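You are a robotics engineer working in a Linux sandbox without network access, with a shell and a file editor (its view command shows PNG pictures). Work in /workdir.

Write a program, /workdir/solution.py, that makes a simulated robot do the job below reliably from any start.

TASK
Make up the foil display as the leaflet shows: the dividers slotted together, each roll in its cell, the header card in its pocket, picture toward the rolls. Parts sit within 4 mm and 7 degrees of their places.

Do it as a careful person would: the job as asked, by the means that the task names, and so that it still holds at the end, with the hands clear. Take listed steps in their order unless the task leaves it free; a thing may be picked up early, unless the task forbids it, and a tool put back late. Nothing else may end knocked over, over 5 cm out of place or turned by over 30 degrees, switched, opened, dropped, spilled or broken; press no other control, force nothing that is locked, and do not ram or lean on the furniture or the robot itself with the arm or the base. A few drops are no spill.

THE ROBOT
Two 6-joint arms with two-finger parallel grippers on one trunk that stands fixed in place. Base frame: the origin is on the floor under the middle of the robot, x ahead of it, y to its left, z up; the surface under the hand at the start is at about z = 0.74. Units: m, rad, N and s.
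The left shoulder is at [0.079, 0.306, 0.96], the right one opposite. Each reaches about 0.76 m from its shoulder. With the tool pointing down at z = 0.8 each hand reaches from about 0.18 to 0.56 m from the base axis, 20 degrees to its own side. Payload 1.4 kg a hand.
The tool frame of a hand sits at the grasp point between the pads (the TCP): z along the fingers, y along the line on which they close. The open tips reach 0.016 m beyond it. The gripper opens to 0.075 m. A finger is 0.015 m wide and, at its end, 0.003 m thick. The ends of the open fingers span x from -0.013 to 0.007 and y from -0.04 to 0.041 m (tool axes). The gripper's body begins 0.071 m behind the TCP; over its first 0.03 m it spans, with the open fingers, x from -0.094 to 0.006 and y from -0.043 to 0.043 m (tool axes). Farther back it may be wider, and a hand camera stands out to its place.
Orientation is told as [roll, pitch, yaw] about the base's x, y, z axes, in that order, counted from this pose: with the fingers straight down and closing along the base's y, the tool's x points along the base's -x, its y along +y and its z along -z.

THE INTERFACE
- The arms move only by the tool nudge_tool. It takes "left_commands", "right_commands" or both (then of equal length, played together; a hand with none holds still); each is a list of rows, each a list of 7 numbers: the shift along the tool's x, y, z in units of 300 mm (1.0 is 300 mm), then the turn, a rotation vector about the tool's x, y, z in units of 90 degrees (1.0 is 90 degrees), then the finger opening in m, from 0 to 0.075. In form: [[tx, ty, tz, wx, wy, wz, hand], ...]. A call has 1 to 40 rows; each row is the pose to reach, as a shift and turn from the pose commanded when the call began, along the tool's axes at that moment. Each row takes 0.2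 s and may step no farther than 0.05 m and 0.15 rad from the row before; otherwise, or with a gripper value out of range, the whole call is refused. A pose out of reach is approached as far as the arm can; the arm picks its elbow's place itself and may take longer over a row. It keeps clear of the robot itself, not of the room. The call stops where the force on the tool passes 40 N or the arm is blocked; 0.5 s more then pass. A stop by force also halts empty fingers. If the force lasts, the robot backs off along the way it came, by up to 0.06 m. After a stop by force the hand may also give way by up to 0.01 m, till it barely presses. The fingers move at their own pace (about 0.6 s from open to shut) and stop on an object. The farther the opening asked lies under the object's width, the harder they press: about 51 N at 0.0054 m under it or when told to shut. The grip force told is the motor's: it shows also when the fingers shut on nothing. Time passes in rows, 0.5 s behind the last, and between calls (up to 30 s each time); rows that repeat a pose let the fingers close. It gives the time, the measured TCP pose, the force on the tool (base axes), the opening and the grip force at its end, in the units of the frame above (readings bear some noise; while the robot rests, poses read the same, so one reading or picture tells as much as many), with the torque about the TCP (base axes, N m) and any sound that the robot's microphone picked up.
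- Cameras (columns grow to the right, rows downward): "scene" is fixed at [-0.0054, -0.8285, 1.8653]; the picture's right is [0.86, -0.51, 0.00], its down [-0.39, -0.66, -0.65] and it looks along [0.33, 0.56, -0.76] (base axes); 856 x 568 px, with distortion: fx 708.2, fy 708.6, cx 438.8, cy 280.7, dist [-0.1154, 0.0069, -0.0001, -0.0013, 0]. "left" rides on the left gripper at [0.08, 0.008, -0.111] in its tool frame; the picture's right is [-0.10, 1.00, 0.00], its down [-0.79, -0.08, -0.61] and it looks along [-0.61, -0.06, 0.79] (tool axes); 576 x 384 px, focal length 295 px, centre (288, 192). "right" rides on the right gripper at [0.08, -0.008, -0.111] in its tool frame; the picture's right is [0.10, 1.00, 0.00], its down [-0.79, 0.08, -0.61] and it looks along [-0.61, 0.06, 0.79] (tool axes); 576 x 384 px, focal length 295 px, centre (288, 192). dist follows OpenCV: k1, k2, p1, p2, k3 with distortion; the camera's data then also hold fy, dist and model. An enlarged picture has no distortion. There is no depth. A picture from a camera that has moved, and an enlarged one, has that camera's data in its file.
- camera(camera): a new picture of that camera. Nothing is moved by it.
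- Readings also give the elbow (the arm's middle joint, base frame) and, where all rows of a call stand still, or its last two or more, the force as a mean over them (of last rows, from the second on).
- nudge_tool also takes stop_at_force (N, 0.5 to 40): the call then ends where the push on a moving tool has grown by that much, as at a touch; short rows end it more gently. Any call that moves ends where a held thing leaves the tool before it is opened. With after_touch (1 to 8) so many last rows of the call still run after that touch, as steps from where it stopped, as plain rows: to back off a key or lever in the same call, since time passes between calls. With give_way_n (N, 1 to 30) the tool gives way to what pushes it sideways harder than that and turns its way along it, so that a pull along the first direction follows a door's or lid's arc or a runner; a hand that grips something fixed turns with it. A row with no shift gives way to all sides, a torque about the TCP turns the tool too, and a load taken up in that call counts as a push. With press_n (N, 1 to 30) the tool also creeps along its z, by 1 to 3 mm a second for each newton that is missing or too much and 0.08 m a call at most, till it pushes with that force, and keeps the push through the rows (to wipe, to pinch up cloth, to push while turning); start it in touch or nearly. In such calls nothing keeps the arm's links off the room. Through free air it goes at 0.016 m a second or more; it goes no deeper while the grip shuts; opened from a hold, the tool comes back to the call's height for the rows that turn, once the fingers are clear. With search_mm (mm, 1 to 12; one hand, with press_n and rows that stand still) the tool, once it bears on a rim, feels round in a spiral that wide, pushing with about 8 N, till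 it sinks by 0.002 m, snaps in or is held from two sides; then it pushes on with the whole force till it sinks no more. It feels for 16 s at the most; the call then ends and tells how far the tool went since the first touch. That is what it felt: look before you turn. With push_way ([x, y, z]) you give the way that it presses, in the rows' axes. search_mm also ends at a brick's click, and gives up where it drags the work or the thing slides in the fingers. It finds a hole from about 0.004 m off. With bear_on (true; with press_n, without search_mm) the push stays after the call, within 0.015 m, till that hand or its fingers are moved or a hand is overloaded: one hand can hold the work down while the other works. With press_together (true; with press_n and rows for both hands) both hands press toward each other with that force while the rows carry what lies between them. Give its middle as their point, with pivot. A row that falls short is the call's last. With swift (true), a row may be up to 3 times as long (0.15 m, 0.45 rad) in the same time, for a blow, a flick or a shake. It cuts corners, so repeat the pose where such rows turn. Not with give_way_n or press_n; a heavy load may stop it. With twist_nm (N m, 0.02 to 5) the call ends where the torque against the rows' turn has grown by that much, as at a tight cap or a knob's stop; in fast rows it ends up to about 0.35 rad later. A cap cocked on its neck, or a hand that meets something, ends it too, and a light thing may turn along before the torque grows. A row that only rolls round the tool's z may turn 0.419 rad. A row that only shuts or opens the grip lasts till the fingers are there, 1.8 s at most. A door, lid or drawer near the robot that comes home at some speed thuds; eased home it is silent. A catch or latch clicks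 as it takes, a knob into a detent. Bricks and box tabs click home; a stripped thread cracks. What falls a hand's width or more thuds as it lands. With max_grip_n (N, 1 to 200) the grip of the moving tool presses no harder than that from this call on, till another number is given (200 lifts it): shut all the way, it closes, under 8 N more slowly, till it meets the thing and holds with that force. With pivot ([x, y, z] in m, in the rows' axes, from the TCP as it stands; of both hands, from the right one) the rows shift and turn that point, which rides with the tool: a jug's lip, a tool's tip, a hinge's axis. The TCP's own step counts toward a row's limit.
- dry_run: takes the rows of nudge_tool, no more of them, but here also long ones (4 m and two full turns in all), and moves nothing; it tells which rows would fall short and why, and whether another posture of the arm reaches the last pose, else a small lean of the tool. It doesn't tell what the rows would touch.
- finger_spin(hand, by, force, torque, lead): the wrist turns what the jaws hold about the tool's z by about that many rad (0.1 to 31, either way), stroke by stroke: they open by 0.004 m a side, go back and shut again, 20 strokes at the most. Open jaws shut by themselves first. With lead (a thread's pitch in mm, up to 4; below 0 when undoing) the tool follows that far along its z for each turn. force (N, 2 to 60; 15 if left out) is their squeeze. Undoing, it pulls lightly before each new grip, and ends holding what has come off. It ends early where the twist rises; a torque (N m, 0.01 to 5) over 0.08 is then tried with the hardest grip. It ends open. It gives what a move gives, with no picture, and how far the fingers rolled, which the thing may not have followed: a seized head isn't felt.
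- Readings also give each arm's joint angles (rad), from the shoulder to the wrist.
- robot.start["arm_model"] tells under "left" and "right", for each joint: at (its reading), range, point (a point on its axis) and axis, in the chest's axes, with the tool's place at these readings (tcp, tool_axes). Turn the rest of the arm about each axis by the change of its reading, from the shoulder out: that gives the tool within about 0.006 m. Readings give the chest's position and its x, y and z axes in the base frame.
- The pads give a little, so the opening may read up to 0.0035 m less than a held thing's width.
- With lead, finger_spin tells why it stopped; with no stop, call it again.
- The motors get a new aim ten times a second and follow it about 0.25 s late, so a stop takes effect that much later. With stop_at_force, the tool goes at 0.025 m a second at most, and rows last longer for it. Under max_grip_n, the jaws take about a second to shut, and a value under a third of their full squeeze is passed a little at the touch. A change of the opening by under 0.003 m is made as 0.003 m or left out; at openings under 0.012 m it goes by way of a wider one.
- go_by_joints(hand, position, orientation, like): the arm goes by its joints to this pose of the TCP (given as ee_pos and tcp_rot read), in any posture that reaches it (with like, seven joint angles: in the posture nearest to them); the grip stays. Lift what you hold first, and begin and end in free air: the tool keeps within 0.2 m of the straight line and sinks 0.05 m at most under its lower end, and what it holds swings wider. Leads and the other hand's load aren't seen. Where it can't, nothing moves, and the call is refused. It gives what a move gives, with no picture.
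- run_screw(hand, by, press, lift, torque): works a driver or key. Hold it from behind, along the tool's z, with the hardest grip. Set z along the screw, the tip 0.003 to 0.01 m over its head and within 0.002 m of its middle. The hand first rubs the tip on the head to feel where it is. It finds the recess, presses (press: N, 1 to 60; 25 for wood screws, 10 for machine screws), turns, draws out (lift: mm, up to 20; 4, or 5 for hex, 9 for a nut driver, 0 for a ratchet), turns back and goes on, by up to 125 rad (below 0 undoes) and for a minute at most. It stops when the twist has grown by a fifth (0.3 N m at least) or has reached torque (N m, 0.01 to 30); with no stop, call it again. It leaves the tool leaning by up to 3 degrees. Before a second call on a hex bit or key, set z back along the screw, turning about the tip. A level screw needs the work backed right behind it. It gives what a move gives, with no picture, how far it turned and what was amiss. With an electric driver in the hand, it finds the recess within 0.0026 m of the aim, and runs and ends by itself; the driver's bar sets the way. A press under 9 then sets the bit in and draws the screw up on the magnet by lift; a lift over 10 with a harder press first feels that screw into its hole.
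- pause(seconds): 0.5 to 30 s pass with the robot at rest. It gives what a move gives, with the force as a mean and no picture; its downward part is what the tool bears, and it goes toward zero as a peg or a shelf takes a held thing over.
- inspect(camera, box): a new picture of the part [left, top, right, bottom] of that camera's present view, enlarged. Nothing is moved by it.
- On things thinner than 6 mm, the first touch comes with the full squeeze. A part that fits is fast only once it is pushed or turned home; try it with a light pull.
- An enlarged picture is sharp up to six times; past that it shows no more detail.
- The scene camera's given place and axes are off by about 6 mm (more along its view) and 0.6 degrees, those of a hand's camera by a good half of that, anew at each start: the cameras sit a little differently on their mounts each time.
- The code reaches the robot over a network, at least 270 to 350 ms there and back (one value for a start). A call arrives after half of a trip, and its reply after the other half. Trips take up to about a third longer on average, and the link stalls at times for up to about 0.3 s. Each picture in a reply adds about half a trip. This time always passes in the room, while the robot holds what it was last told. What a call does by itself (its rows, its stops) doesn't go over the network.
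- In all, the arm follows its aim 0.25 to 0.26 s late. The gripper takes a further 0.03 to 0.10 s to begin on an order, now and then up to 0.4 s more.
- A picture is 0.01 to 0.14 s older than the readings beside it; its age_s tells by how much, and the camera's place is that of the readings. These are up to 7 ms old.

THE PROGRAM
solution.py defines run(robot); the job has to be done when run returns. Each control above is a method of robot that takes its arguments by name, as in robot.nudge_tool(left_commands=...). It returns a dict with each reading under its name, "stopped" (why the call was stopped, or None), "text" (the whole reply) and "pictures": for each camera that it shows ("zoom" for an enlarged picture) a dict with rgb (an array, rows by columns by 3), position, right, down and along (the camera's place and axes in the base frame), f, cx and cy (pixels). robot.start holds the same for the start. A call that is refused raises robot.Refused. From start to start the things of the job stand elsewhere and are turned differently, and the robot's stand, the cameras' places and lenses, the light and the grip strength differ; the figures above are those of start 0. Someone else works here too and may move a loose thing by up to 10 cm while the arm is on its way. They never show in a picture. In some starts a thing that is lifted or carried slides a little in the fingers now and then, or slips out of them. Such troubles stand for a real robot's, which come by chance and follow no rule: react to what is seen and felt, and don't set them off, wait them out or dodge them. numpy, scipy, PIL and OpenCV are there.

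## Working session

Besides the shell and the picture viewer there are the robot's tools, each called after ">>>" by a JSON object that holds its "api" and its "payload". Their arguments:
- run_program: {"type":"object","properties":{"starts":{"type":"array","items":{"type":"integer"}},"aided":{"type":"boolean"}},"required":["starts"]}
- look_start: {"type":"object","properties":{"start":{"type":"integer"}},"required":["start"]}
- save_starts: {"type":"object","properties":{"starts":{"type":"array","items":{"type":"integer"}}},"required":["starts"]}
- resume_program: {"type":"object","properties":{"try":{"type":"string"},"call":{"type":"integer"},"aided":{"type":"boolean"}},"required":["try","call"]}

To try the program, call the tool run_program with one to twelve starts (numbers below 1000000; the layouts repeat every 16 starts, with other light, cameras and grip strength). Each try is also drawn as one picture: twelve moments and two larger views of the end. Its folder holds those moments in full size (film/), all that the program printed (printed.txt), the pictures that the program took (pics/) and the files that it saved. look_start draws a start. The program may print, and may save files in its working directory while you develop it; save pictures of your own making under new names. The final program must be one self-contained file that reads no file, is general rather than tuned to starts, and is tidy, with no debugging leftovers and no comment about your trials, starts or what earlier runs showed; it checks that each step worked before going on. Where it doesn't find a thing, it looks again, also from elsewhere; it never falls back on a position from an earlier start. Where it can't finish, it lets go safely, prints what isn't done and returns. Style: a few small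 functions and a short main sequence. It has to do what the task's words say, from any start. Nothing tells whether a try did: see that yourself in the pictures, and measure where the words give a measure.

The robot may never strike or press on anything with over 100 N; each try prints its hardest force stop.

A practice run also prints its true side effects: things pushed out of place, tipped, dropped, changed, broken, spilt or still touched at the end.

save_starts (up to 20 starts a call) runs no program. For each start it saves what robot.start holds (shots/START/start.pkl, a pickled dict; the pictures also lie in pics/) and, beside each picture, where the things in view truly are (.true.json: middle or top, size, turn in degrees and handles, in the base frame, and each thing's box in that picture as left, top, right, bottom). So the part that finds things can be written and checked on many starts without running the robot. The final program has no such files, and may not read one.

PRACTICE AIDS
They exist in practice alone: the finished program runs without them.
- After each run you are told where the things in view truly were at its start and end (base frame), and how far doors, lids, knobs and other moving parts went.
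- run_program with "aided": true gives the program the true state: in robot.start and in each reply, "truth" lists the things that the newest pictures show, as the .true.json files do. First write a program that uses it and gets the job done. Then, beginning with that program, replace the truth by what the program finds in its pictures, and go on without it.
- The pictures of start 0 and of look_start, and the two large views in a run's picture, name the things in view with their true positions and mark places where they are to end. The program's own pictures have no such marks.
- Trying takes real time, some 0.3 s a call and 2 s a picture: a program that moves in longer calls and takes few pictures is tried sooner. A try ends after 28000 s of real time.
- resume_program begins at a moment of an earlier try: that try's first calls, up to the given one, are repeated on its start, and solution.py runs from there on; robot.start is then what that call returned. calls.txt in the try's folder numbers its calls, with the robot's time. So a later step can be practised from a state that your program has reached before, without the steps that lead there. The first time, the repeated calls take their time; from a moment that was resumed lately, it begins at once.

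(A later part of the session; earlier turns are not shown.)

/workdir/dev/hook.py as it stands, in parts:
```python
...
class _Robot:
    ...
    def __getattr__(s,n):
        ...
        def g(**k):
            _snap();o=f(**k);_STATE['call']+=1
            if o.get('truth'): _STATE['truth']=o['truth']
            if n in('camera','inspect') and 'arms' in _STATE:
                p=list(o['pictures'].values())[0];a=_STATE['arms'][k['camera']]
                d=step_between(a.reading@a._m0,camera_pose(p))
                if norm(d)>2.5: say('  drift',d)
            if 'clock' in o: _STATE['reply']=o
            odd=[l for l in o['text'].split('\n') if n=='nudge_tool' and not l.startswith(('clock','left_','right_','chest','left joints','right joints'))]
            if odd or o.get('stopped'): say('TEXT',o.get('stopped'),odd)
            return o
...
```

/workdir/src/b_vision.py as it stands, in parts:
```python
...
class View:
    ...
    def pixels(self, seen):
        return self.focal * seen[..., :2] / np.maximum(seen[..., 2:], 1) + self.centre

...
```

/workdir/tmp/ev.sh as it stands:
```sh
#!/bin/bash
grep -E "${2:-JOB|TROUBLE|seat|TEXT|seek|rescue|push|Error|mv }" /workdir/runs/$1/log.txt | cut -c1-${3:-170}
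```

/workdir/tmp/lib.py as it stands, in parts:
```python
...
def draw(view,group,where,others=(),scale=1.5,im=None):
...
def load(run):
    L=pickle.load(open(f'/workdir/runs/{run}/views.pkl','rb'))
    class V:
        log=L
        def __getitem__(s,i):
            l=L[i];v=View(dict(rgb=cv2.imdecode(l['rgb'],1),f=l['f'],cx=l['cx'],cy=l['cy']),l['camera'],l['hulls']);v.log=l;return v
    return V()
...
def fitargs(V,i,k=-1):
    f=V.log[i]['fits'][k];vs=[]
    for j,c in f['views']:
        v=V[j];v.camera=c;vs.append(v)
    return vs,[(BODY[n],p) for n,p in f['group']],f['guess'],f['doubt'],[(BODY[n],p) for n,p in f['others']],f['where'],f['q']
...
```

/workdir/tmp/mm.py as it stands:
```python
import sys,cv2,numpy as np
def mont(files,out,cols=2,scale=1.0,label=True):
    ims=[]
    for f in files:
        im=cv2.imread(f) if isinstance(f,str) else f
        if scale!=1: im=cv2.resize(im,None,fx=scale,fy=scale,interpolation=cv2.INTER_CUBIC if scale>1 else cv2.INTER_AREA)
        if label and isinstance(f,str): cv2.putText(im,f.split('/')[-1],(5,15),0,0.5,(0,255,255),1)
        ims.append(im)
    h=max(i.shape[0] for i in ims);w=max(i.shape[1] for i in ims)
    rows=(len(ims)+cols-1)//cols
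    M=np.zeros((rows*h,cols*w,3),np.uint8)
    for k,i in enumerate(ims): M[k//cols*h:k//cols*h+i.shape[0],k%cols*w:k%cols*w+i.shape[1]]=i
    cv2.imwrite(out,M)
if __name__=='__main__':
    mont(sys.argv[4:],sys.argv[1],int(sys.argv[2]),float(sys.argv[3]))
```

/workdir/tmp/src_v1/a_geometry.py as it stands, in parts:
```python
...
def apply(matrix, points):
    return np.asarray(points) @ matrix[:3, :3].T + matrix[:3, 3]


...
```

>>> {"api": "run_program", "payload": {"starts": [16,17,18,19], "aided": true}}

```text
start 16: the program ran to its end; ended at 1905 s after 791 calls; force stops 1, the hardest at 41 N; side effects: none; picture: runs/035_start16/film.png
truly, at the start (base frame, m): display box middle [0.467, -0.068, 0.762], turned -76.0 degrees; slotted divider middle [0.436, 0.237, 0.766], turned -94.0 degrees; slotted divider middle [0.481, 0.233, 0.766], turned -94.0 degrees; slotted divider middle [0.526, 0.23, 0.766], turned -94.0 degrees; slotted divider middle [0.571, 0.227, 0.766], turned -94.0 degrees; header card middle [0.613, 0.224, 0.821], turned -94.0 degrees; gold foil roll middle [0.456, -0.346, 0.772], turned -104.0 degrees; silver foil roll middle [0.386, -0.201, 0.772], turned -101.0 degrees; orange foil roll middle [0.628, -0.21, 0.772], turned -84.0 degrees; red foil roll middle [0.331, -0.389, 0.772], turned -82.0 degrees; pink foil roll middle [0.608, -0.15, 0.772], turned -75.0 degrees; purple foil roll middle [0.545, -0.216, 0.772], turned -58.0 degrees; blue foil roll middle [0.311, -0.168, 0.772], turned -101.0 degrees; green foil roll middle [0.596, -0.386, 0.772], turned -122.0 degrees; black foil roll middle [0.45, -0.208, 0.772], turned -118.0 degrees; small letter t block middle [0.37, 0.49, 0.752], turned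 -98.0 degrees
truly, at the end (base frame, m): display box middle [0.507, -0.027, 0.762], turned -68.0 degrees; slotted divider middle [0.522, -0.022, 0.764], turned -68.0 degrees; slotted divider middle [0.483, -0.036, 0.764], turned -68.0 degrees; slotted divider middle [0.51, -0.049, 0.764], turned 20.0 degrees; slotted divider middle [0.494, -0.009, 0.764], turned 21.0 degrees; header card middle [0.603, 0.111, 0.762], turned -62.0 degrees; gold foil roll middle [0.524, 0.025, 0.776], turned -28.0 degrees; silver foil roll middle [0.54, -0.013, 0.776], turned -37.0 degrees; orange foil roll middle [0.557, -0.052, 0.776], turned -26.0 degrees; red foil roll middle [0.486, 0.011, 0.776], turned 3.0 degrees; pink foil roll middle [0.503, -0.029, 0.776], turned -23.0 degrees; purple foil roll middle [0.518, -0.067, 0.776], turned 10.0 degrees; blue foil roll middle [0.448, -0.005, 0.776], turned -63.0 degrees; green foil roll middle [0.462, -0.045, 0.776], turned -48.0 degrees; black foil roll middle [0.479, -0.081, 0.776], turned -63.0 degrees; slotted rest middle [0.452, 0.238, 0.749], turned -95.0 degrees
Trying again: the box is not where it was.
Trying again: the fingers do not get round the header card.
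Trying again: the box is not where it was.
Trying again: the header card does not go in.
Not done: the rest is not where it was.
Not done: the box is not where it was.
The display is made up.

start 17: the program ran to its end; ended at 1448 s after 729 calls; force stops 18, the hardest at 45 N; side effects: none; picture: runs/035_start17/film.png
truly, at the start (base frame, m): display box middle [0.526, -0.031, 0.762], turned -114.0 degrees; slotted divider middle [0.435, 0.19, 0.766], turned -54.0 degrees; slotted divider middle [0.471, 0.217, 0.766], turned -54.0 degrees; slotted divider middle [0.508, 0.243, 0.766], turned -54.0 degrees; slotted divider middle [0.544, 0.269, 0.766], turned -54.0 degrees; header card middle [0.579, 0.294, 0.821], turned -54.0 degrees; gold foil roll middle [0.506, -0.324, 0.772], turned -88.0 degrees; silver foil roll middle [0.365, -0.143, 0.772], turned -69.0 degrees; orange foil roll middle [0.584, -0.217, 0.772], turned -105.0 degrees; red foil roll middle [0.309, -0.217, 0.772], turned -106.0 degrees; pink foil roll middle [0.534, -0.158, 0.772], turned -95.0 degrees; purple foil roll middle [0.518, -0.239, 0.772], turned -127.0 degrees; blue foil roll middle [0.433, -0.252, 0.772], turned -114.0 degrees; green foil roll middle [0.611, -0.342, 0.772], turned -98.0 degrees; black foil roll middle [0.463, -0.163, 0.772], turned -95.0 degrees; slotted rest middle [0.508, 0.243, 0.749], turned -54.0 degrees
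truly, at the end (base frame, m): display box middle [0.258, -0.012, 0.762], turned -56.0 degrees; slotted divider middle [0.272, -0.001, 0.764], turned -56.0 degrees; slotted divider middle [0.238, -0.026, 0.764], turned -56.0 degrees; slotted divider middle [0.267, -0.031, 0.764], turned 34.0 degrees; slotted divider middle [0.429, 0.064, 0.76], turned -34.0 degrees; header card middle [0.579, 0.293, 0.821], turned -55.0 degrees; gold foil roll middle [0.506, -0.324, 0.772], turned -88.0 degrees; silver foil roll middle [0.365, -0.143, 0.772], turned -69.0 degrees; orange foil roll middle [0.584, -0.217, 0.772], turned -105.0 degrees; red foil roll middle [0.309, -0.217, 0.772], turned -106.0 degrees; pink foil roll middle [0.534, -0.158, 0.772], turned -95.0 degrees; purple foil roll middle [0.518, -0.239, 0.772], turned -127.0 degrees; blue foil roll middle [0.433, -0.252, 0.772], turned -114.0 degrees; green foil roll middle [0.611, -0.342, 0.772], turned -98.0 degrees; black foil roll middle [0.463, -0.163, 0.772], turned -95.0 degrees; slotted rest middle [0.509, 0.244, 0.749], turned -55.0 degrees
Trying again: the box is not where it was.
Trying again: the divider 4 does not go in.
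Trying again: the divider 4 does not go in.
Trying again: the divider 4 does not go in.
Trying again: the divider 4 does not go in.
Trying again: the right camera cannot get to see the place.
Trying again: the right camera cannot get to see the place.
Trying again: the right camera cannot get to see the place.
Stopped: the divider 4 could not be put in.
Not done: the box cannot be pushed back.
Not put in: divider 4, gold roll, silver roll, orange roll, red roll, pink roll, purple roll, blue roll, green roll, black roll, header card.

start 18: the program ran to its end; ended at 1206 s after 547 calls; force stops 0; side effects: none; picture: runs/035_start18/film.png
truly, at the start (base frame, m): display box middle [0.492, -0.02, 0.762], turned -126.0 degrees; slotted divider middle [0.465, 0.206, 0.766], turned -98.0 degrees; slotted divider middle [0.509, 0.2, 0.766], turned -98.0 degrees; slotted divider middle [0.554, 0.193, 0.766], turned -98.0 degrees; slotted divider middle [0.598, 0.187, 0.766], turned -98.0 degrees; header card middle [0.64, 0.181, 0.821], turned -98.0 degrees; gold foil roll middle [0.519, -0.313, 0.772], turned -112.0 degrees; silver foil roll middle [0.355, -0.126, 0.772], turned -119.0 degrees; orange foil roll middle [0.616, -0.237, 0.772], turned -83.0 degrees; red foil roll middle [0.328, -0.201, 0.772], turned -96.0 degrees; pink foil roll middle [0.666, -0.041, 0.772], turned -101.0 degrees; purple foil roll middle [0.423, -0.161, 0.772], turned -110.0 degrees; blue foil roll middle [0.384, -0.243, 0.772], turned -95.0 degrees; green foil roll middle [0.594, -0.331, 0.772], turned -54.0 degrees; black foil roll middle [0.643, -0.138, 0.772], turned -58.0 degrees; small letter t block middle [0.42, 0.54, 0.752], turned -98.0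 degrees
truly, at the end (base frame, m): display box middle [0.486, -0.015, 0.762], turned -111.0 degrees; slotted divider middle [0.502, -0.022, 0.764], turned -111.0 degrees; slotted divider middle [0.463, -0.006, 0.764], turned -111.0 degrees; slotted divider middle [0.474, -0.033, 0.764], turned -21.0 degrees; slotted divider middle [0.49, 0.006, 0.764], turned -21.0 degrees; header card middle [0.547, -0.038, 0.819], turned -111.0 degrees; gold foil roll middle [0.536, 0.01, 0.776], turned -85.0 degrees; silver foil roll middle [0.52, -0.03, 0.776], turned -126.0 degrees; orange foil roll middle [0.505, -0.069, 0.776], turned -68.0 degrees; red foil roll middle [0.498, 0.026, 0.776], turned -90.0 degrees; pink foil roll middle [0.481, -0.014, 0.776], turned -87.0 degrees; purple foil roll middle [0.467, -0.055, 0.776], turned -107.0 degrees; blue foil roll middle [0.46, 0.042, 0.776], turned -79.0 degrees; green foil roll middle [0.444, 0.0, 0.776], turned -26.0 degrees; black foil roll middle [0.429, -0.039, 0.776], turned -54.0 degrees; slotted rest middle [0.55, 0.192, 0.749], turned -98.0 degrees
Trying again: the fingers do not get round the divider 4.
The display is made up.

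start 19: the program ran to its end; ended at 1219 s after 574 calls; force stops 0; side effects: none; picture: runs/035_start19/film.png
truly, at the start (base frame, m): display box middle [0.493, 0.035, 0.762], turned -63.0 degrees; slotted divider middle [0.455, 0.201, 0.766], turned -70.0 degrees; slotted divider middle [0.498, 0.216, 0.766], turned -70.0 degrees; slotted divider middle [0.54, 0.231, 0.766], turned -70.0 degrees; slotted divider middle [0.583, 0.246, 0.766], turned -70.0 degrees; header card middle [0.623, 0.26, 0.821], turned -70.0 degrees; gold foil roll middle [0.5, -0.251, 0.772], turned -115.0 degrees; silver foil roll middle [0.396, -0.11, 0.772], turned -94.0 degrees; orange foil roll middle [0.678, -0.136, 0.772], turned -95.0 degrees; red foil roll middle [0.416, -0.269, 0.772], turned -76.0 degrees; pink foil roll middle [0.601, -0.165, 0.772], turned -125.0 degrees; purple foil roll middle [0.529, -0.166, 0.772], turned -87.0 degrees; blue foil roll middle [0.414, -0.205, 0.772], turned -98.0 degrees; green foil roll middle [0.699, -0.232, 0.772], turned -110.0 degrees; black foil roll middle [0.46, -0.094, 0.772], turned -81.0 degrees; small letter t block middle [0.42, 0.59, 0.752], turned -98.0 degrees
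truly, at the end (base frame, m): display box middle [0.478, 0.032, 0.762], turned -57.0 degrees; slotted divider middle [0.492, 0.042, 0.764], turned -58.0 degrees; slotted divider middle [0.458, 0.018, 0.764], turned -58.0 degrees; slotted divider middle [0.487, 0.012, 0.764], turned 35.0 degrees; slotted divider middle [0.463, 0.048, 0.764], turned 34.0 degrees; header card middle [0.597, 0.248, 0.821], turned -71.0 degrees; gold foil roll middle [0.489, 0.089, 0.776], turned -45.0 degrees; silver foil roll middle [0.51, 0.053, 0.776], turned -46.0 degrees; orange foil roll middle [0.533, 0.015, 0.776], turned -51.0 degrees; red foil roll middle [0.452, 0.065, 0.776], turned -54.0 degrees; pink foil roll middle [0.474, 0.029, 0.776], turned -62.0 degrees; purple foil roll middle [0.497, -0.007, 0.776], turned -23.0 degrees; blue foil roll middle [0.417, 0.044, 0.776], turned -34.0 degrees; green foil roll middle [0.441, 0.006, 0.776], turned -34.0 degrees; black foil roll middle [0.463, -0.03, 0.776], turned -29.0 degrees; slotted rest middle [0.516, 0.22, 0.749], turned -71.0 degrees
Trying again: the rest is not where it was.
Trying again: the rest is not where it was.
Trying again: the rest is not where it was.
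Trying again: the rest is not where it was.
Trying again: the rest is not where it was.
Trying again: the rest is not where it was.
Trying again: the rest is not where it was.
Trying again: the rest is not where it was.
Stopped: the header card could not be put in.
Not put in: header card.
```

```bash
cd /workdir && for r in runs/035*; do echo == $r; tmp/ev.sh $(basename $r) "TROUBLE|TEXT|seek|rescue|push|Error|mv " 150 | head -30; done
```

```text
== runs/035_start16
[52]   mv l 2 to [334.3 250.3 778. ] miss [13.8 -1.1 -0.4] dj [ 0.1  0.2 -0.2 -2.9  0.3 -1.1] span 270 F [ 3.9 -0.2 -0.9] w 2.0 j [  6.8  20.  130.5  
[60] TROUBLE the box is not where it was
[495]   mv l 16 to [534.2 226.  859.8] miss [61.2 -2.  25.9] dj [ -0.4  -2.2   0.3 -13.5  -0.1  -3. ] span 481 F [ 6.   2.3 17.2] w 23.5 j [  4.9  51.
[495] TROUBLE the fingers do not get round the header card
[496]   mv l 2 to [534.2 226.  859.8] miss [61.2 -2.  25.9] dj [ -0.4  -2.2   0.3 -13.5  -0.1  -2.9] span 481 F [ 5.   2.2 17.8] w 23.5 j [  4.9  51.8
[497]   mv l 6 to [534.2 226.  894.8] miss [18.5  1.8 12. ] dj [-0.4 -1.3 -0.1 -3.6 -0.1 -1.1] span 492 F [ 1.4  2.1 16.3] w 22.4 j [  4.9  51.6  48.5
[615] TROUBLE the box is not where it was
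[712] TROUBLE the header card does not go in
[768] push rest [74.6 -0.9  0.   0.   0.   0.8]
[774] TEXT stopped in row 15 (left hand): the force on the tool passed its limit at 41 N (the readings are from after the stop); the commanded pose is
[774]   mv l 17 to [400.3 245.9 765.1] miss [-77.5   5.8   1.7] dj [ 0.3 -3.6  4.3 13.4 -1.7  0. ] span 285 F [ 0.7 -1.5  0.9] w 51.5 j [  9.1  26.3 1
[775] TEXT None ['stops so far: 1, the hardest at 41 N']
[776] TEXT None ['stops so far: 1, the hardest at 41 N']
[777] TEXT None ['stops so far: 1, the hardest at 41 N']
[779] TEXT None ['stops so far: 1, the hardest at 41 N']
[780] push box [-76.7 -70.6   0.    0.    0.  -20.5]
[781] TEXT None ['stops so far: 1, the hardest at 41 N']
[783] TEXT None ['stops so far: 1, the hardest at 41 N']
[784] TEXT None ['stops so far: 1, the hardest at 41 N']
[785] TEXT None ['stops so far: 1, the hardest at 41 N']
[786] TEXT None ['stops so far: 1, the hardest at 41 N']
[787] TEXT None ['stops so far: 1, the hardest at 41 N']
[788] TEXT None ['stops so far: 1, the hardest at 41 N']
[789] TEXT None ['stops so far: 1, the hardest at 41 N']
[791] TEXT None ['stops so far: 1, the hardest at 41 N']
== runs/035_start17
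[183]   mv l 11 to [421.5  42.8 774.1] miss [-0.1  2.3 15.9] dj [ 0.3 -2.1 -0.1  2.   1.9 -0.2] span 411 F [-6.1  1.2 29.4] w 2.0 j [ 38.8  45.4  87.9
[186] TEXT stopped in row 7 (left hand): the force on the tool passed its limit at 41 N (the readings are from after the stop); the commanded pose is 
[186]   mv l 9 to [421.9  43.8 752.7] miss [ 1.3 -0.5 41. ] dj [ 1.7 -7.2  2.9  0.9  5.   0. ] span 432 F [-1.   1.1 16.6] w 2.2 j [35.  52.7 79.6 39.
[189] TEXT None ['stops so far: 1, the hardest at 41 N']
[189]   mv l 9 to [427.1  46.2 771.4] miss [-5.4  0.8 12.3] dj [-0.1 -1.7  0.3  2.1 -0.5  0.1] span 452 F [-1.5  1.2 32.6] w 2.2 j [33.  54.9 71.3 48.
[192] TEXT None ['stops so far: 1, the hardest at 41 N']
[193] TEXT None ['stops so far: 1, the hardest at 41 N']
[194] TROUBLE the box is not where it was
[195] TEXT None ['stops so far: 1, the hardest at 41 N']
[196] TEXT None ['stops so far: 1, the hardest at 41 N']
[197] TEXT None ['right hand out of reach, approached as far as the arm can: row 4 (row 4: joint 4 at its end (1 is at the shoulder); short by 0.006 m
[197]   mv r 6 to [ 431.7 -143.2 1047.4] miss [  1.9   1.  -13.1] dj [-0.  -1.6  5.7 -4.5 -0.6 -0.8] span 488 F [-3.7  0.1 -2.9] w 75.0 j [ 16.5  29.4
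[198] TEXT None ['stops so far: 1, the hardest at 41 N']
[199] TEXT None ['stops so far: 1, the hardest at 41 N']
[201] TEXT None ['stops so far: 1, the hardest at 41 N']
[203] TEXT None ['stops so far: 1, the hardest at 41 N']
[204] TEXT None ['stops so far: 1, the hardest at 41 N']
[207] TEXT None ['stops so far: 1, the hardest at 41 N']
[210] TEXT None ['stops so far: 1, the hardest at 41 N']
[213] TEXT None ['stops so far: 1, the hardest at 41 N']
[216] TEXT None ['stops so far: 1, the hardest at 41 N']
[217] TEXT None ['stops so far: 1, the hardest at 41 N']
[220] TEXT None ['stops so far: 1, the hardest at 41 N']
[220]   mv l 6 to [404.   64.2 769. ] miss [-7.7  3.3  9.7] dj [-0.3 -0.9 -0.   3.  -0.5  0.7] span 448 F [ 1.2  1.9 28.9] w 2.0 j [29.6 55.5 73.1 52.
[223] TEXT stopped in row 6 (left hand): the force on the tool passed its limit at 42 N (the readings are from after the stop); the commanded pose is 
[223]   mv l 6 to [403.9  64.9 755.3] miss [-6.   0.4 28.4] dj [-0.7 -2.7 -1.1  5.5 -2.1  0.8] span 444 F [ 0.4  0.4 14. ] w 2.0 j [30.  56.3 74.7 49.
[226] TEXT None ['stops so far: 2, the hardest at 42 N']
[226]   mv l 13 to [397.6  66.6 846.1] miss [ -1.8   1.9 -11.8] dj [ 0.   1.4  0.5 -0.8 -0.2 -0.5] span 447 F [ 0.9 -0.8 -1.2] w 2.0 j [30.8 44.8 73.2
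[227] TEXT None ['stops so far: 2, the hardest at 42 N']
[230] TEXT None ['stops so far: 2, the hardest at 42 N']
== runs/035_start18
[49]   mv l 12 to [348.1 240.8 776.7] miss [16.3  0.3  1. ] dj [-0.2  0.2 -0.5 -2.9  0.5 -1. ] span 278 F [ 4.7 -0.4  0. ] w 2.1 j [ 10.2  21.7 128.1 
[50]   mv l 3 to [331.5 241.9 778.5] miss [16.5  0.4 -0.7] dj [-0.1  0.   0.1 -3.7  0.5 -1.4] span 277 F [ 3.5 -0.1  0.3] w 2.1 j [ 10.5  21.1 128.6  
[150]   mv l 8 to [486.8 222.6 809.4] miss [16.9 -2.2 10.2] dj [ 0.1 -0.9 -0.4 -2.8  0.5 -0.3] span 398 F [-0.2  1.1 10.4] w 22.0 j [ 10.4  37.9  92.4
[151]   mv l 13 to [467.9 224.8 769.3] miss [30.  -3.3 10.7] dj [-0.1 -0.9 -0.5 -5.4  0.4 -1.5] span 390 F [ 3.2  0.1 10.8] w 21.3 j [ 10.6  41.9  95.
[151] TROUBLE the fingers do not get round the divider 4
[152]   mv l 2 to [467.9 224.8 769.3] miss [30.  -3.3 10.6] dj [-0.1 -0.9 -0.5 -5.4  0.4 -1.5] span 390 F [ 3.4 -0.3  9.5] w 21.3 j [ 10.6  41.9  95.4
[510] push rest [127.1   5.6   0.    0.    0.    5.9]
[521] push rest [4.  2.4 0.  0.  0.  0.1]
[523] push box [ 71.1 -45.    0.    0.    0.  -35.1]
[533] push box [ 72.7   2.1   0.    0.    0.  -27.5]
[546] push box [  6.7  -3.2   0.    0.    0.  -15.2]
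== runs/035_start19
[60]   mv l 2 to [373.7 195.1 777.5] miss [13.4  0.2  0.5] dj [ 0.1  0.1 -0.  -2.7  1.1 -1.9] span 300 F [4.7 0.5 0. ] w 2.0 j [ 16.9  25.5 122.4  18.
[461] TROUBLE the rest is not where it was
[463]   mv l 6 to [555.6 256.8 972.4] miss [17.2 -0.3  5.1] dj [ 0.1  0.8 -2.1 -2.9  0.4  0.4] span 514 F [-3.1 -0.4 -0.8] w 22.1 j [  3.2  54.9  24.6
[475] TROUBLE the rest is not where it was
[489] TROUBLE the rest is not where it was
[503] TROUBLE the rest is not where it was
[505]   mv l 6 to [557.5 263.7 971.1] miss [16.6 -0.3  4.5] dj [ 0.2  0.9 -2.2 -2.7  0.4  0.5] span 514 F [-0.8 -0.8  0.3] w 21.8 j [  2.2  55.   24.8
[517] TROUBLE the rest is not where it was
[519]   mv l 6 to [557.5 263.2 971.3] miss [18.6 -1.7  5.1] dj [ 0.2  2.1 -4.6 -1.9  0.5  0.9] span 514 F [-3.2  0.9 -1.4] w 22.1 j [  2.3  54.9  25. 
[531] TROUBLE the rest is not where it was
[545] TROUBLE the rest is not where it was
[559] TROUBLE the rest is not where it was
[561] push rest [58.2  4.1  0.   0.   0.   1.3]
[567]   mv l 14 to [422.2 203.4 764.2] miss [-56.6 -15.6   2.4] dj [ 0.9 -0.8  0.2 12.1 -8.4  0.9] span 324 F [-16.   -7.3  21.8] w 49.6 j [ 17.5  32.
[571] push rest [26.4  3.6  0.   0.   0.   0.4]
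[573] push box [11.5 -6.4  0.   0.   0.  -6.2]
```

```bash
cd /workdir && sed -i "s/'left joints','right joints'))\]/'left joints','right joints','stops so far'))]/" dev/hook.py && cat > tmp/lg.sh <<'EOF'
#!/bin/bash
# lg.sh RUN from to [width]
awk -F'[][]' -v a=$2 -v b=$3 '$2+0>=a && $2+0<=b' /workdir/runs/$1/log.txt | grep -v "None \['stops so far" | grep -v 'fit .*q \(0.[789]\|1.0\)' | sed 's/  */ /g; s/\[ /[/g' | cut -c1-${4:-150}
EOF
cat > tmp/ev.sh <<'EOF'
#!/bin/bash
grep -E "${2:-JOB|TROUBLE|seat|TEXT|seek|rescue|push|Error|mv }" /workdir/runs/$1/log.txt | grep -v "None \['stops so far" | sed 's/  */ /g; s/\[ /[/g' | cut -c1-${3:-170}
EOF
grep -A2 "calib miss" runs/035_start17/log.txt | tail -3; tmp/lg.sh 035_start17 55 194
```

```text
[34] calib miss 2.1 n 14 0.3s box [525.6 -18. ] -23.0
[34]     right [ 0.9 -0.1 -0.2 -0.6 -0.6  0.3] mount [ 2.6  0.5 -3.7] [ 0.5 -0.1 -0.1]
[34]     left [-1.8  0.1  0.4  3.2  1.2 -0.4] mount [-5.5 -0.5  3.4] [0.2 0.1 0. ]
[58] grasped box w 3.7 [1.4 0.3 -0.5 -0.2 -0.4 0.3]
[71] grasped divider 1 w 1.9 [0.2 0.2 0. 0.2 -0.1 0.1]
[76] lead [-0.9 -1.3 1.2 -0.1 0. 0.2]
[79] lead [0.9 -2.6 -0.3 -0.6 -0.4 -0.5]
[81] steer divider 1 3.6 0.7 [1.3 -2.6 -0.3 -0.7 -0.4 -0.6] grip [1. -0.6 0.1 -0.9 -0.1 -0.5]
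[84] steer divider 1 2.6 0.8 [1.6 1.6 0.7 -0. -0. -0.4] grip [0.9 -0.6 0.1 -1. -0.2 -0.6]
[87] steer divider 1 0.6 0.9 [0.5 -0.2 -0.6 0.3 -0.3 -0.1] grip [1. -0.6 0. -0.9 -0.1 -0.5]
[88] lead [1.2 -1.6 -1.6 -0.1 0.3 -0. ]
[89] lead [-1.1 0.9 1.6 0.1 -0.6 0.2]
[91] down [1. 0.7 1.7 0.5 -0.7 0.2]
[95] seat divider 1 0.76 [0.6 0.6 0.1 -0.3 -0.1 0.2]
[95] JOB divider 2
[101] grasped divider 2 w 2.0 [-0.7 0.8 0.9 0.1 -0.1 0.1]
[106] lead [0.5 -1.1 -1.8 -0.1 -0. -0.2]
[109] lead [1.1 -0. -0.6 -0.1 -0.1 -0.3]
[111] steer divider 2 1.6 0.9 [1.4 -0.5 -0.8 -0.2 -0.1 -0.4] grip [0.1 -0.3 1.7 -0.2 -0.4 -0.1]
[114] steer divider 2 1.1 0.3 [-0.1 -1.1 -0.1 -0.3 0.2 0.1] grip [-0.1 -0.4 1.8 -0.3 -0.5 -0.1]
[117] steer divider 2 0.7 1.0 [0.4 -0.4 -0.9 0.1 -0.2 0.1] grip [-0.2 -0.3 1.8 -0.2 -0.5 -0. ]
[118] lead [1.6 -0.9 -0.1 0.2 -0.1 0.1]
[119] lead [1.1 1.5 1.7 0. -0.5 0. ]
[121] down [1. 0.3 1.2 0.5 -0.4 0.4]
[125] seat divider 2 0.79 [0.8 0.1 0.3 -0.5 0.1 0.1]
[125] JOB divider 3
[131] grasped divider 3 w 1.9 [-0.1 0.9 2.7 0.1 0. 0.1]
[136] lead [-0.4 -1. 0.4 -0.1 0.2 -0.1]
[139] lead [-3.3 -1. 1.3 -0.2 0.1 -0.3]
[141] steer divider 3 2.4 0.8 [-2.2 -0.9 0.8 -0.6 -0. -0.1] grip [-0.2 -0.5 2.6 -0.9 0.2 -0.2]
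[144] steer divider 3 0.9 0.4 [0.1 -0.9 -0.2 -0.1 -0.2 -0. ] grip [-0.3 -0.7 2.3 -0.9 0.1 -0.3]
[145] lead [2.1 0. -1.6 0.1 0. 0.1]
[146] lead [1.4 -0.6 1.7 0.1 -1. 0.5]
[148] down [0.8 -0.8 2.3 0.8 -0.7 0.7]
[152] seat divider 3 0.93 [0.5 -0.4 -0.2 0.2 0.2 0.5]
[152] JOB divider 4
[158] grasped divider 4 w 2.0 [-0.4 -1. 0.5 0.4 -0.1 0. ]
[163] lead [0.8 -0.9 0.6 -0.3 0. 0. ]
[166] lead [1.2 -1. -0.6 0. -0.2 0.3]
[168] steer divider 4 2.2 1.6 [1.7 -1.1 -0.9 -0.4 -0.6 -0.2] grip [0. -0.8 1.3 -0.7 -0.3 -0.6]
[171] steer divider 4 1.6 1.6 [1.4 0.4 1.2 0.1 -0.3 -0.3] grip [0.2 -0.8 1.2 -0.6 -0.4 -0.7]
[174] steer divider 4 2.2 0.2 [-0.6 1.6 -0.1 0.4 0.1 0.5] grip [0.1 -1. 1.5 -0.8 -0.4 -0.7]
[177] steer divider 4 1.2 1.3 [0.9 -0.3 0.9 -0.2 -0.4 0.4] grip [-0. -1. 1.5 -0.8 -0.4 -0.7]
[180] steer divider 4 1.6 0.3 [1.2 -0.6 0.2 0.1 -0.1 0.5] grip [-0. -1.1 1.5 -0.7 -0.4 -0.6]
[182] lead [2.2 0.4 -1.7 0.1 0.1 -0.1]
[183] mv l 11 to [421.5 42.8 774.1] miss [-0.1 2.3 15.9] dj [0.3 -2.1 -0.1 2. 1.9 -0.2] span 411 F [-6.1 1.2 29.4] w 2.0 j [38.8 45.4 87.9 32.9 104.8 
[183] lead [-2. 1.1 14.5 0.9 -1.3 -0.5]
[185] fit divider 4 [76, 77] q 0.32 moved [0.4 0.5 -0.5 -0.2 -0.1 0.3] 0.2s
[185] down [1.9 -0.3 23.1 1.1 -11.1 -0.4]
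[186] TEXT stopped in row 7 (left hand): the force on the tool passed its limit at 41 N (the readings are from after the stop); the commanded pose is 
[186] mv l 9 to [421.9 43.8 752.7] miss [1.3 -0.5 41. ] dj [1.7 -7.2 2.9 0.9 5. 0. ] span 432 F [-1. 1.1 16.6] w 2.2 j [35. 52.7 79.6 39.4 94.9 52.4]
[186] lead [-0.5 -3.4 25.9 -0.5 -4.4 -0.8]
[188] fit divider 4 [78, 79] q 0.28 moved [0.6 0. 1.9 -0.4 -0.3 -0. ] 0.2s
[188] down [2. -0.6 23.3 0.2 -11.1 -0.3]
[189] mv l 9 to [427.1 46.2 771.4] miss [-5.4 0.8 12.3] dj [-0.1 -1.7 0.3 2.1 -0.5 0.1] span 452 F [-1.5 1.2 32.6] w 2.2 j [33. 54.9 71.3 48.9 91.1 49
[189] lead [-4.5 3.4 12.1 0.2 0.8 0.1]
[191] fit divider 4 [80, 81] q 0.48 moved [0.3 0.3 2.1 0. 0.1 0.4] 0.2s
[191] down [1.9 -0.4 23.1 -0.5 -10.6 0.1]
[193] lead [-1.2 1.2 1.1 0.3 0.2 -0.1]
[194] fit box [82] q 0.28 moved [-4.7 0.7 0.5 0.3 0. -1.4] 2.1s
[194] TROUBLE the box is not where it was
```

```bash
cd /workdir && cat > tmp/z.py <<'EOF'
# z.py RUN cols size view[:fit] ... : crops round the fitted body, with (o) or without overlay
from lib import *
V=load(sys.argv[1]);ims=[];S=int(sys.argv[3])
for a in sys.argv[4:]:
    raw=a.endswith('r');i,k=(a.rstrip('r').split(':')+['-1'])[:2]
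    vs,g,guess,doubt,o,w,q=fitargs(V,int(i),int(k))
    for v in vs:
        px=v.pixels(apply(inv(v.camera)@w@g[0][1],g[0][0].corners));c=px.mean(0);h=max(np.ptp(px,axis=0).max()*.62,40);s=S/2/h
        im=draw(v,g,w,o,s) if not raw else cv2.resize(np.uint8(255*(v.rgb[:,:,::-1]/255)**.8),None,fx=s,fy=s,interpolation=cv2.INTER_CUBIC)
        im=cv2.getRectSubPix(im,(S,S),tuple(map(float,c*s)));cv2.putText(im,'%s %.2f'%(a,q),(4,16),0,.55,(0,255,255),1);ims.append(im)
mont(ims,'a.png',int(sys.argv[2]))
EOF
cd tmp; python3 z.py 035_start17 4 320 74 74r 76 76r; python3 - <<'EOF'
from lib import *
V=load('035_start17')
for i in (64,74,76,78,82):
    print(i,[(t['name'][:9],np.round(np.array(t['centre'])*1e3,1).tolist(),t['yaw'],t['tilt']) for t in V.log[i]['truth'] if 'divider' in t['name'] or 'box' in t['name']])
EOF
```

```text
64 [('display b', [442.0, 14.0, 762.0], -73.0, 0), ('slotted d', [459.0, 18.0, 764.0], -74.0, 0), ('slotted d', [418.0, 6.0, 764.0], -73.0, 0), ('slotted d', [445.0, -8.0, 764.0], 17.0, 180), ('slotted d', [433.0, 30.0, 827.0], 16.0, 176)]
74 [('display b', [442.0, 14.0, 762.0], -73.0, 0), ('slotted d', [459.0, 18.0, 764.0], -74.0, 0), ('slotted d', [418.0, 6.0, 764.0], -73.0, 0), ('slotted d', [445.0, -8.0, 764.0], 17.0, 180), ('slotted d', [434.0, 33.0, 809.0], 18.0, 176)]
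76 [('display b', [444.0, 14.0, 762.0], -74.0, 0), ('slotted d', [461.0, 18.0, 764.0], -74.0, 0), ('slotted d', [420.0, 7.0, 764.0], -74.0, 0), ('slotted d', [446.0, -8.0, 764.0], 16.0, 180), ('slotted d', [433.0, 32.0, 785.0], 16.0, 170)]
78 [('display b', [445.0, 14.0, 762.0], -74.0, 0), ('slotted d', [462.0, 18.0, 764.0], -74.0, 0), ('slotted d', [421.0, 7.0, 764.0], -74.0, 0), ('slotted d', [447.0, -8.0, 764.0], 16.0, 180), ('slotted d', [433.0, 32.0, 785.0], 16.0, 170)]
82 [('display b', [438.0, 17.0, 786.0], -75.0, 10), ('slotted d', [455.0, 23.0, 785.0], -75.0, 10), ('slotted d', [415.0, 10.0, 792.0], -75.0, 10), ('slotted d', [441.0, -4.0, 786.0], 16.0, 170), ('slotted d', [431.0, 36.0, 813.0], 16.0, 176)]
```

View /workdir/tmp/a.png

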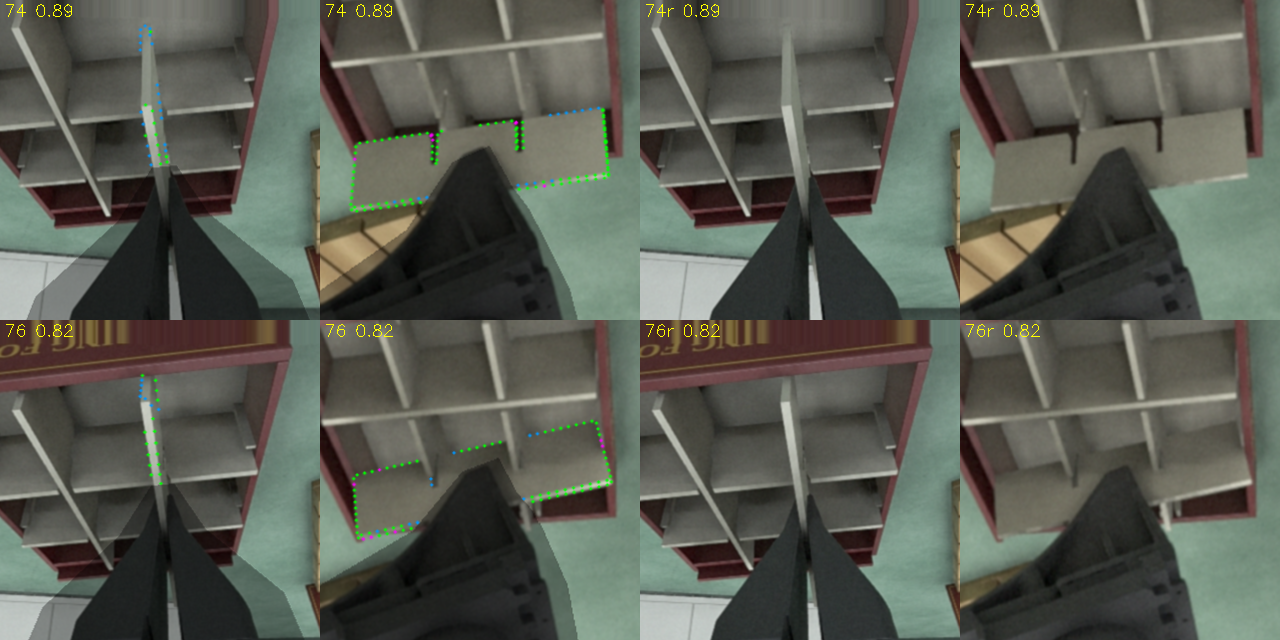

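```bash
cd /workdir && grep -A2 "calib miss" runs/035_start16/log.txt | tail -3; tmp/lg.sh 035_start16 53 66; echo ...; tmp/lg.sh 035_start16 488 791 125 | grep -v "^\[[0-9]*\] lead" | head -90
```

```text
[34] calib miss 2.6 n 14 0.3s box [460.  -71.6] 13.4
[34]     right [-0.5 -0.2  0.8  2.2  0.2 -2.6] mount [1.  2.5 1.9] [ 0.3 -0.2 -0.3]
[34]     left [ 0.4  0.   0.3  1.4  0.9 -0.8] mount [-4.  -0.2  1.7] [ 0.4 -0.6 -0.3]
[60] fit box [22] q 0.25 moved [2.5 3.5 0.1 -0.2 -0.7 -0.6] 1.1s
[60] TROUBLE the box is not where it was
...
[490] seat black roll 0.73 [1.2 0.2 0.5 -0.6 1.6 -0. ]
[490] JOB header card
[493] fit rest [204] q 0.56 moved [2.9 -1.7 -1.3 0.2 1.4 -1.2] 2.4s
[495] mv l 16 to [534.2 226. 859.8] miss [61.2 -2. 25.9] dj [-0.4 -2.2 0.3 -13.5 -0.1 -3. ] span 481 F [6. 2.3 17.2] w 23.5 j
[495] TROUBLE the fingers do not get round the header card
[496] mv l 2 to [534.2 226. 859.8] miss [61.2 -2. 25.9] dj [-0.4 -2.2 0.3 -13.5 -0.1 -2.9] span 481 F [5. 2.2 17.8] w 23.5 j 
[497] mv l 6 to [534.2 226. 894.8] miss [18.5 1.8 12. ] dj [-0.4 -1.3 -0.1 -3.6 -0.1 -1.1] span 492 F [1.4 2.1 16.3] w 22.4 j
[503] search box 205 0.70 [476. 22.] 32
[503] fit box [205] q 0.35 moved [1.3 3.8 -17.5 0.1 -0.2 1.6] 2.0s
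[506] search rest 206 0.88 [444. 244.] -5
[506] fit rest [206] q 0.03 moved [-5.5 -3.8 2.8 1. -0.2 -0.5] 1.7s
[512] grasped header card w 2.2 [-0.9 0.4 -4.2 -0.2 -0.1 0.1]
[526] fit box [211] q 0.54 moved [1.2 -4.7 2.6 0.1 0.2 -0.7] 1.5s
[526] steer header card 0.9 7.3 [0.4 -0.1 -7.1 -0.4 0.2 -0.6] grip [4.6 -0.3 -12.4 0.3 -0.2 -0.9]
[530] steer header card 4.0 1.5 [-1.5 2.9 -1.2 0.4 0.3 0.7] grip [2.9 2.9 -12.4 0.8 0.2 0.4]
[534] fit box [215] q 0.57 moved [1.9 -4.7 2.8 0.1 0.1 -0.6] 1.9s
[534] steer header card 1.9 1.0 [0.5 -1.3 -0.9 -0.1 -0. -0.5] grip [4.3 -0.3 -12.4 0.4 -0. -0.8]
[536] fit box [216] q 0.69 moved [0.9 -0.4 -1.6 -0.5 -0.3 -1.3] 1.8s
[538] steer header card 2.0 1.2 [-0.9 1.5 -0.7 0.7 0.5 0.3] grip [2.8 2.2 -12. 1. 0.6 -0.1]
[542] fit box [219] q 0.57 moved [1. -4.9 2.5 0.2 0.3 -0.7] 2.7s
[542] steer header card 2.8 0.7 [1. -2.1 -0.3 -0.1 -0.3 -0.5] grip [3.9 1.2 -12.2 0.6 0. -0.6]
[553] fit box [223] q 0.58 moved [1.5 -5.1 2.7 0. 0.3 -0.7] 1.7s
[553] steer header card 2.6 1.4 [0.3 1.2 1.3 0.3 -0.1 -1.3] grip [4.1 -0.2 -12.2 0.4 -0.1 -0.8]
[555] fit box [224] q 0.69 moved [0.9 -0.6 -0.9 -0.8 -0.4 -1.2] 1.6s
[557] fit box [225] q 0.69 moved [-2.9 5.7 -2.3 -0.5 0.3 1.3] 1.4s
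[557] steer header card 5.1 2.1 [-1.2 3.1 -0.8 0.3 1.2 1.8] grip [3.6 1.9 -13.5 0.2 0.9 1.2]
[561] fit box [227] q 0.52 moved [2.1 -4.8 2.8 0.1 0. -0.5] 1.8s
[561] steer header card 3.8 1.5 [0.1 -2.7 0.9 0.3 -0.5 -1.1] grip [4. -0.5 -12.9 0.3 0.1 -0.5]
[565] steer header card 3.3 0.3 [0.1 3.3 -0.2 0.7 -0. -0.1] grip [2.6 2.9 -12.4 0.9 0.2 0.3]
[569] fit box [231] q 0.51 moved [1.5 -4.4 3.1 0.2 -0.1 -0.6] 1.6s
[569] steer header card 1.8 0.4 [0.1 -1.2 -0.1 -0.1 -0.3 -0.6] grip [3.8 0.6 -12.5 0.5 -0.1 -0.6]
[580] fit box [235] q 0.56 moved [1.4 -3.9 2.8 -0. -0. -0.5] 1.5s
[580] steer header card 3.6 1.8 [0.2 2.2 1.7 0.6 0.2 -1.3] grip [4.8 -0.3 -12. 0.6 -0.3 -0.8]
[584] fit box [237] q 0.69 moved [-2.2 5.6 -1.5 -0.8 0.3 1.5] 1.5s
[584] steer header card 7.4 2.3 [-1.9 4.9 -1.4 0.1 0.8 2.1] grip [3. 3.2 -14. 0.1 0.7 1.5]
[588] fit box [239] q 0.60 moved [1.9 -5.2 2.4 0.2 0.1 -0.6] 1.6s
[588] steer header card 2.8 0.5 [-0.6 -1.3 0.4 0.2 -0.2 -1.3] grip [4.3 -0.5 -12.5 0.2 -0. -0.5]
[590] fit box [240] q 0.68 moved [-0. -0.6 -1. -0.7 -0.2 -1.1] 1.5s
[592] steer header card 3.6 1.9 [0.8 2.5 1.4 0.4 0.5 0.9] grip [3.1 3.1 -13.4 0.4 0.9 1.2]
[596] fit box [243] q 0.57 moved [2.1 -5.1 2.8 0.2 0.1 -0.7] 1.5s
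[596] steer header card 4.6 1.1 [0.9 -3.5 -0.5 -0.2 -0.6 -0.9] grip [3.7 0.4 -12.7 0.3 -0.1 -0.4]
[607] fit box [247] q 0.60 moved [1.8 -5.1 2.6 0.1 -0. -0.7] 1.6s
[607] steer header card 4.4 1.8 [-0.8 3.1 1.6 0.3 -0.1 -1.1] grip [4.1 0. -12.1 0.7 -0.3 -0.7]
[609] fit box [248] q 0.69 moved [1.1 -0.3 -1.8 -0.6 -0.4 -1.4] 1.6s
[611] steer header card 1.8 0.9 [-0.4 1.3 -0.5 0.4 0.3 0.5] grip [2.8 3. -12.2 1.2 0.2 0.3]
[615] fit box [251] q 0.46 moved [2. -3.9 2.6 0.1 0.1 -0.7] 1.6s
[615] TROUBLE the box is not where it was
[621] search box 252 0.70 [476. 22.] 35
[621] fit box [252] q 0.45 moved [2.5 4.1 -17.6 0.5 -0.7 -1.8] 1.9s
[628] fit box [253] q 0.68 moved [1.4 0.8 0.8 -0.5 -0.4 -0.1] 1.7s
[634] fit box [256] q 0.61 moved [1.8 -5.4 2.8 0.2 0.1 -0.6] 1.5s
[634] steer header card 6.4 3.3 [-3.2 -4.3 -3.2 -1.5 -0.1 -1.1] grip [5.9 -0.3 -11.1 0.3 -1.3 -1.1]
[636] fit box [257] q 0.65 moved [0.3 -0.1 -1.1 -0.8 -0. -0.7] 1.7s
[638] steer header card 1.5 4.3 [-1.1 0.8 -3.3 0.5 0.8 0.3] grip [5.2 1. -11.1 1.1 -0.6 -0.9]
[642] fit box [260] q 0.61 moved [1.9 -5.3 2.8 -0. 0.3 -0.7] 1.5s
[642] steer header card 0.2 1.1 [-0.1 -0. -1.1 0.4 -0. -0.2] grip [5.5 0.4 -11.3 0.8 -1. -1.3]
[652] fit box [264] q 0.60 moved [1.3 -5. 2.5 0.1 0.4 -0.6] 1.5s
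[652] steer header card 3.1 1.2 [1.2 2.1 0.8 -0.2 -0.4 -0.7] grip [5.3 -0.4 -11.7 0.6 -1.3 -1.2]
[654] fit box [265] q 0.66 moved [-0.4 -0.5 -1.5 -0.7 -0.4 -0.9] 1.5s
[656] steer header card 2.1 1.2 [-1.2 1.2 0.6 0.2 0.5 0.4] grip [4.5 0.8 -12.1 0.8 -0.7 -0.6]
[660] fit box [268] q 0.61 moved [1.1 -3.6 2.7 0.1 0.2 -0.5] 1.5s
[660] steer header card 0.6 1.2 [-0.2 -0.4 -1.1 -0. -0.1 -0.2] grip [5.5 -0.6 -11.9 0.6 -1.2 -1.2]
[670] fit box [272] q 0.57 moved [1.8 -4.1 3. -0.2 0. -0.5] 1.6s
[670] steer header card 2.1 1.4 [-0.1 1.2 -1.1 -0.3 0.2 -0.9] grip [5.7 -1.6 -11.3 0.5 -1.4 -1.5]
[672] fit box [273] q 0.67 moved [-0.2 -0.5 -1.2 -0.6 -0.1 -0.7] 1.6s
[674] steer header card 3.3 0.6 [0.9 2.3 0.4 0.5 0.2 0.7] grip [5.1 0.3 -11.6 0.7 -0.8 -0.6]
[678] fit box [276] q 0.60 moved [1.2 -4.7 2.8 -0.1 0.2 -0.6] 1.5s
[678] steer header card 2.6 1.3 [-2.3 -1.1 -1.1 0.1 0.2 0.1] grip [5.2 -0.1 -11.8 0.7 -1.2 -1.1]
[682] steer header card 1.4 0.5 [-0.5 1. 0.1 0.4 0.4 0.3] grip [4.5 0.7 -11.8 1. -0.9 -1. ]
[688] fit box [280] q 0.57 moved [1.1 -4.8 2.3 0.2 0. -0.6] 1.6s
[690] fit box [281] q 0.68 moved [0.4 0.1 -2.4 -0.5 -0.4 -1. ] 1.5s
[692] steer header card 2.3 1.9 [-0.9 1.9 1.5 -0.2 0.3 -0.3] grip [3.9 0.5 -12. 0.6 -1. -0.7]
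[696] fit box [284] q 0.62 moved [1.6 -4.9 2.8 0.3 0.1 -0.6] 1.5s
[696] steer header card 1.6 1.4 [1.6 0. -0.9 -0.2 -0.5 -0.4] grip [5.5 -0.1 -11.7 0.5 -1.5 -0.9]
[700] fit box [285] q 0.69 moved [1. 0.1 -1.4 -0.7 -0.4 -0.8] 1.8s
[702] fit box [286] q 0.69 moved [-2.6 6.3 -0.7 0.2 0.1 1.5] 1.7s
[706] fit box [288] q 0.61 moved [1.7 -5.1 2.5 0.1 0.1 -0.6] 1.8s
[706] steer header card 5.1 2.3 [0.9 4.3 2.2 0.3 -0.1 -0.7] grip [4.9 -0.1 -12. 0.8 -1.4 -1.1]
[710] fit box [290] q 0.69 moved [-1.6 4.7 -0.7 0.4 0.1 1.3] 1.7s
[710] steer header card 1.7 0.2 [0.6 1.4 0.2 0.3 -0. -0.1] grip [4.1 0.5 -11.9 0.9 -1. -0.8]
[712] TROUBLE the header card does not go in
[718] search box 291 0.70 [480. 22.] 32
[718] fit box [291] q 0.41 moved [1.5 1.3 -17. 0.2 0.1 1.3] 1.9s
[731] fit box [295] q 0.60 moved [1.4 -4.8 3.1 0.1 0.2 -0.6] 1.9s
[731] steer header card 5.6 2.8 [-0.6 -4.5 -2. -1. 0.7 -1. ] grip [5.7 -0.1 -12.8 0.3 -0.6 -0.7]
[735] steer header card 4.4 0.9 [2.5 -3. 0.9 -0.3 0. -0.6] grip [6.4 0.3 -12.3 0.7 -0.3 -0.7]
[739] fit box [299] q 0.55 moved [2. -4.1 3. -0.1 0.1 -0.5] 1.5s
[739] steer header card 4.9 0.5 [2.4 -4.1 0.1 -0.4 -0.4 -0.2] grip [6.8 -0.6 -12.6 0.4 -0.6 -0.9]
[741] fit box [300] q 0.68 moved [0. -0.4 -0.8 -0.6 -0. -0.6] 2.0s
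[743] steer header card 1.5 0.8 [-0.1 1. 0.3 0.5 0.4 0.5] grip [6.2 1.5 -12.2 1. -0. -0.4]
```

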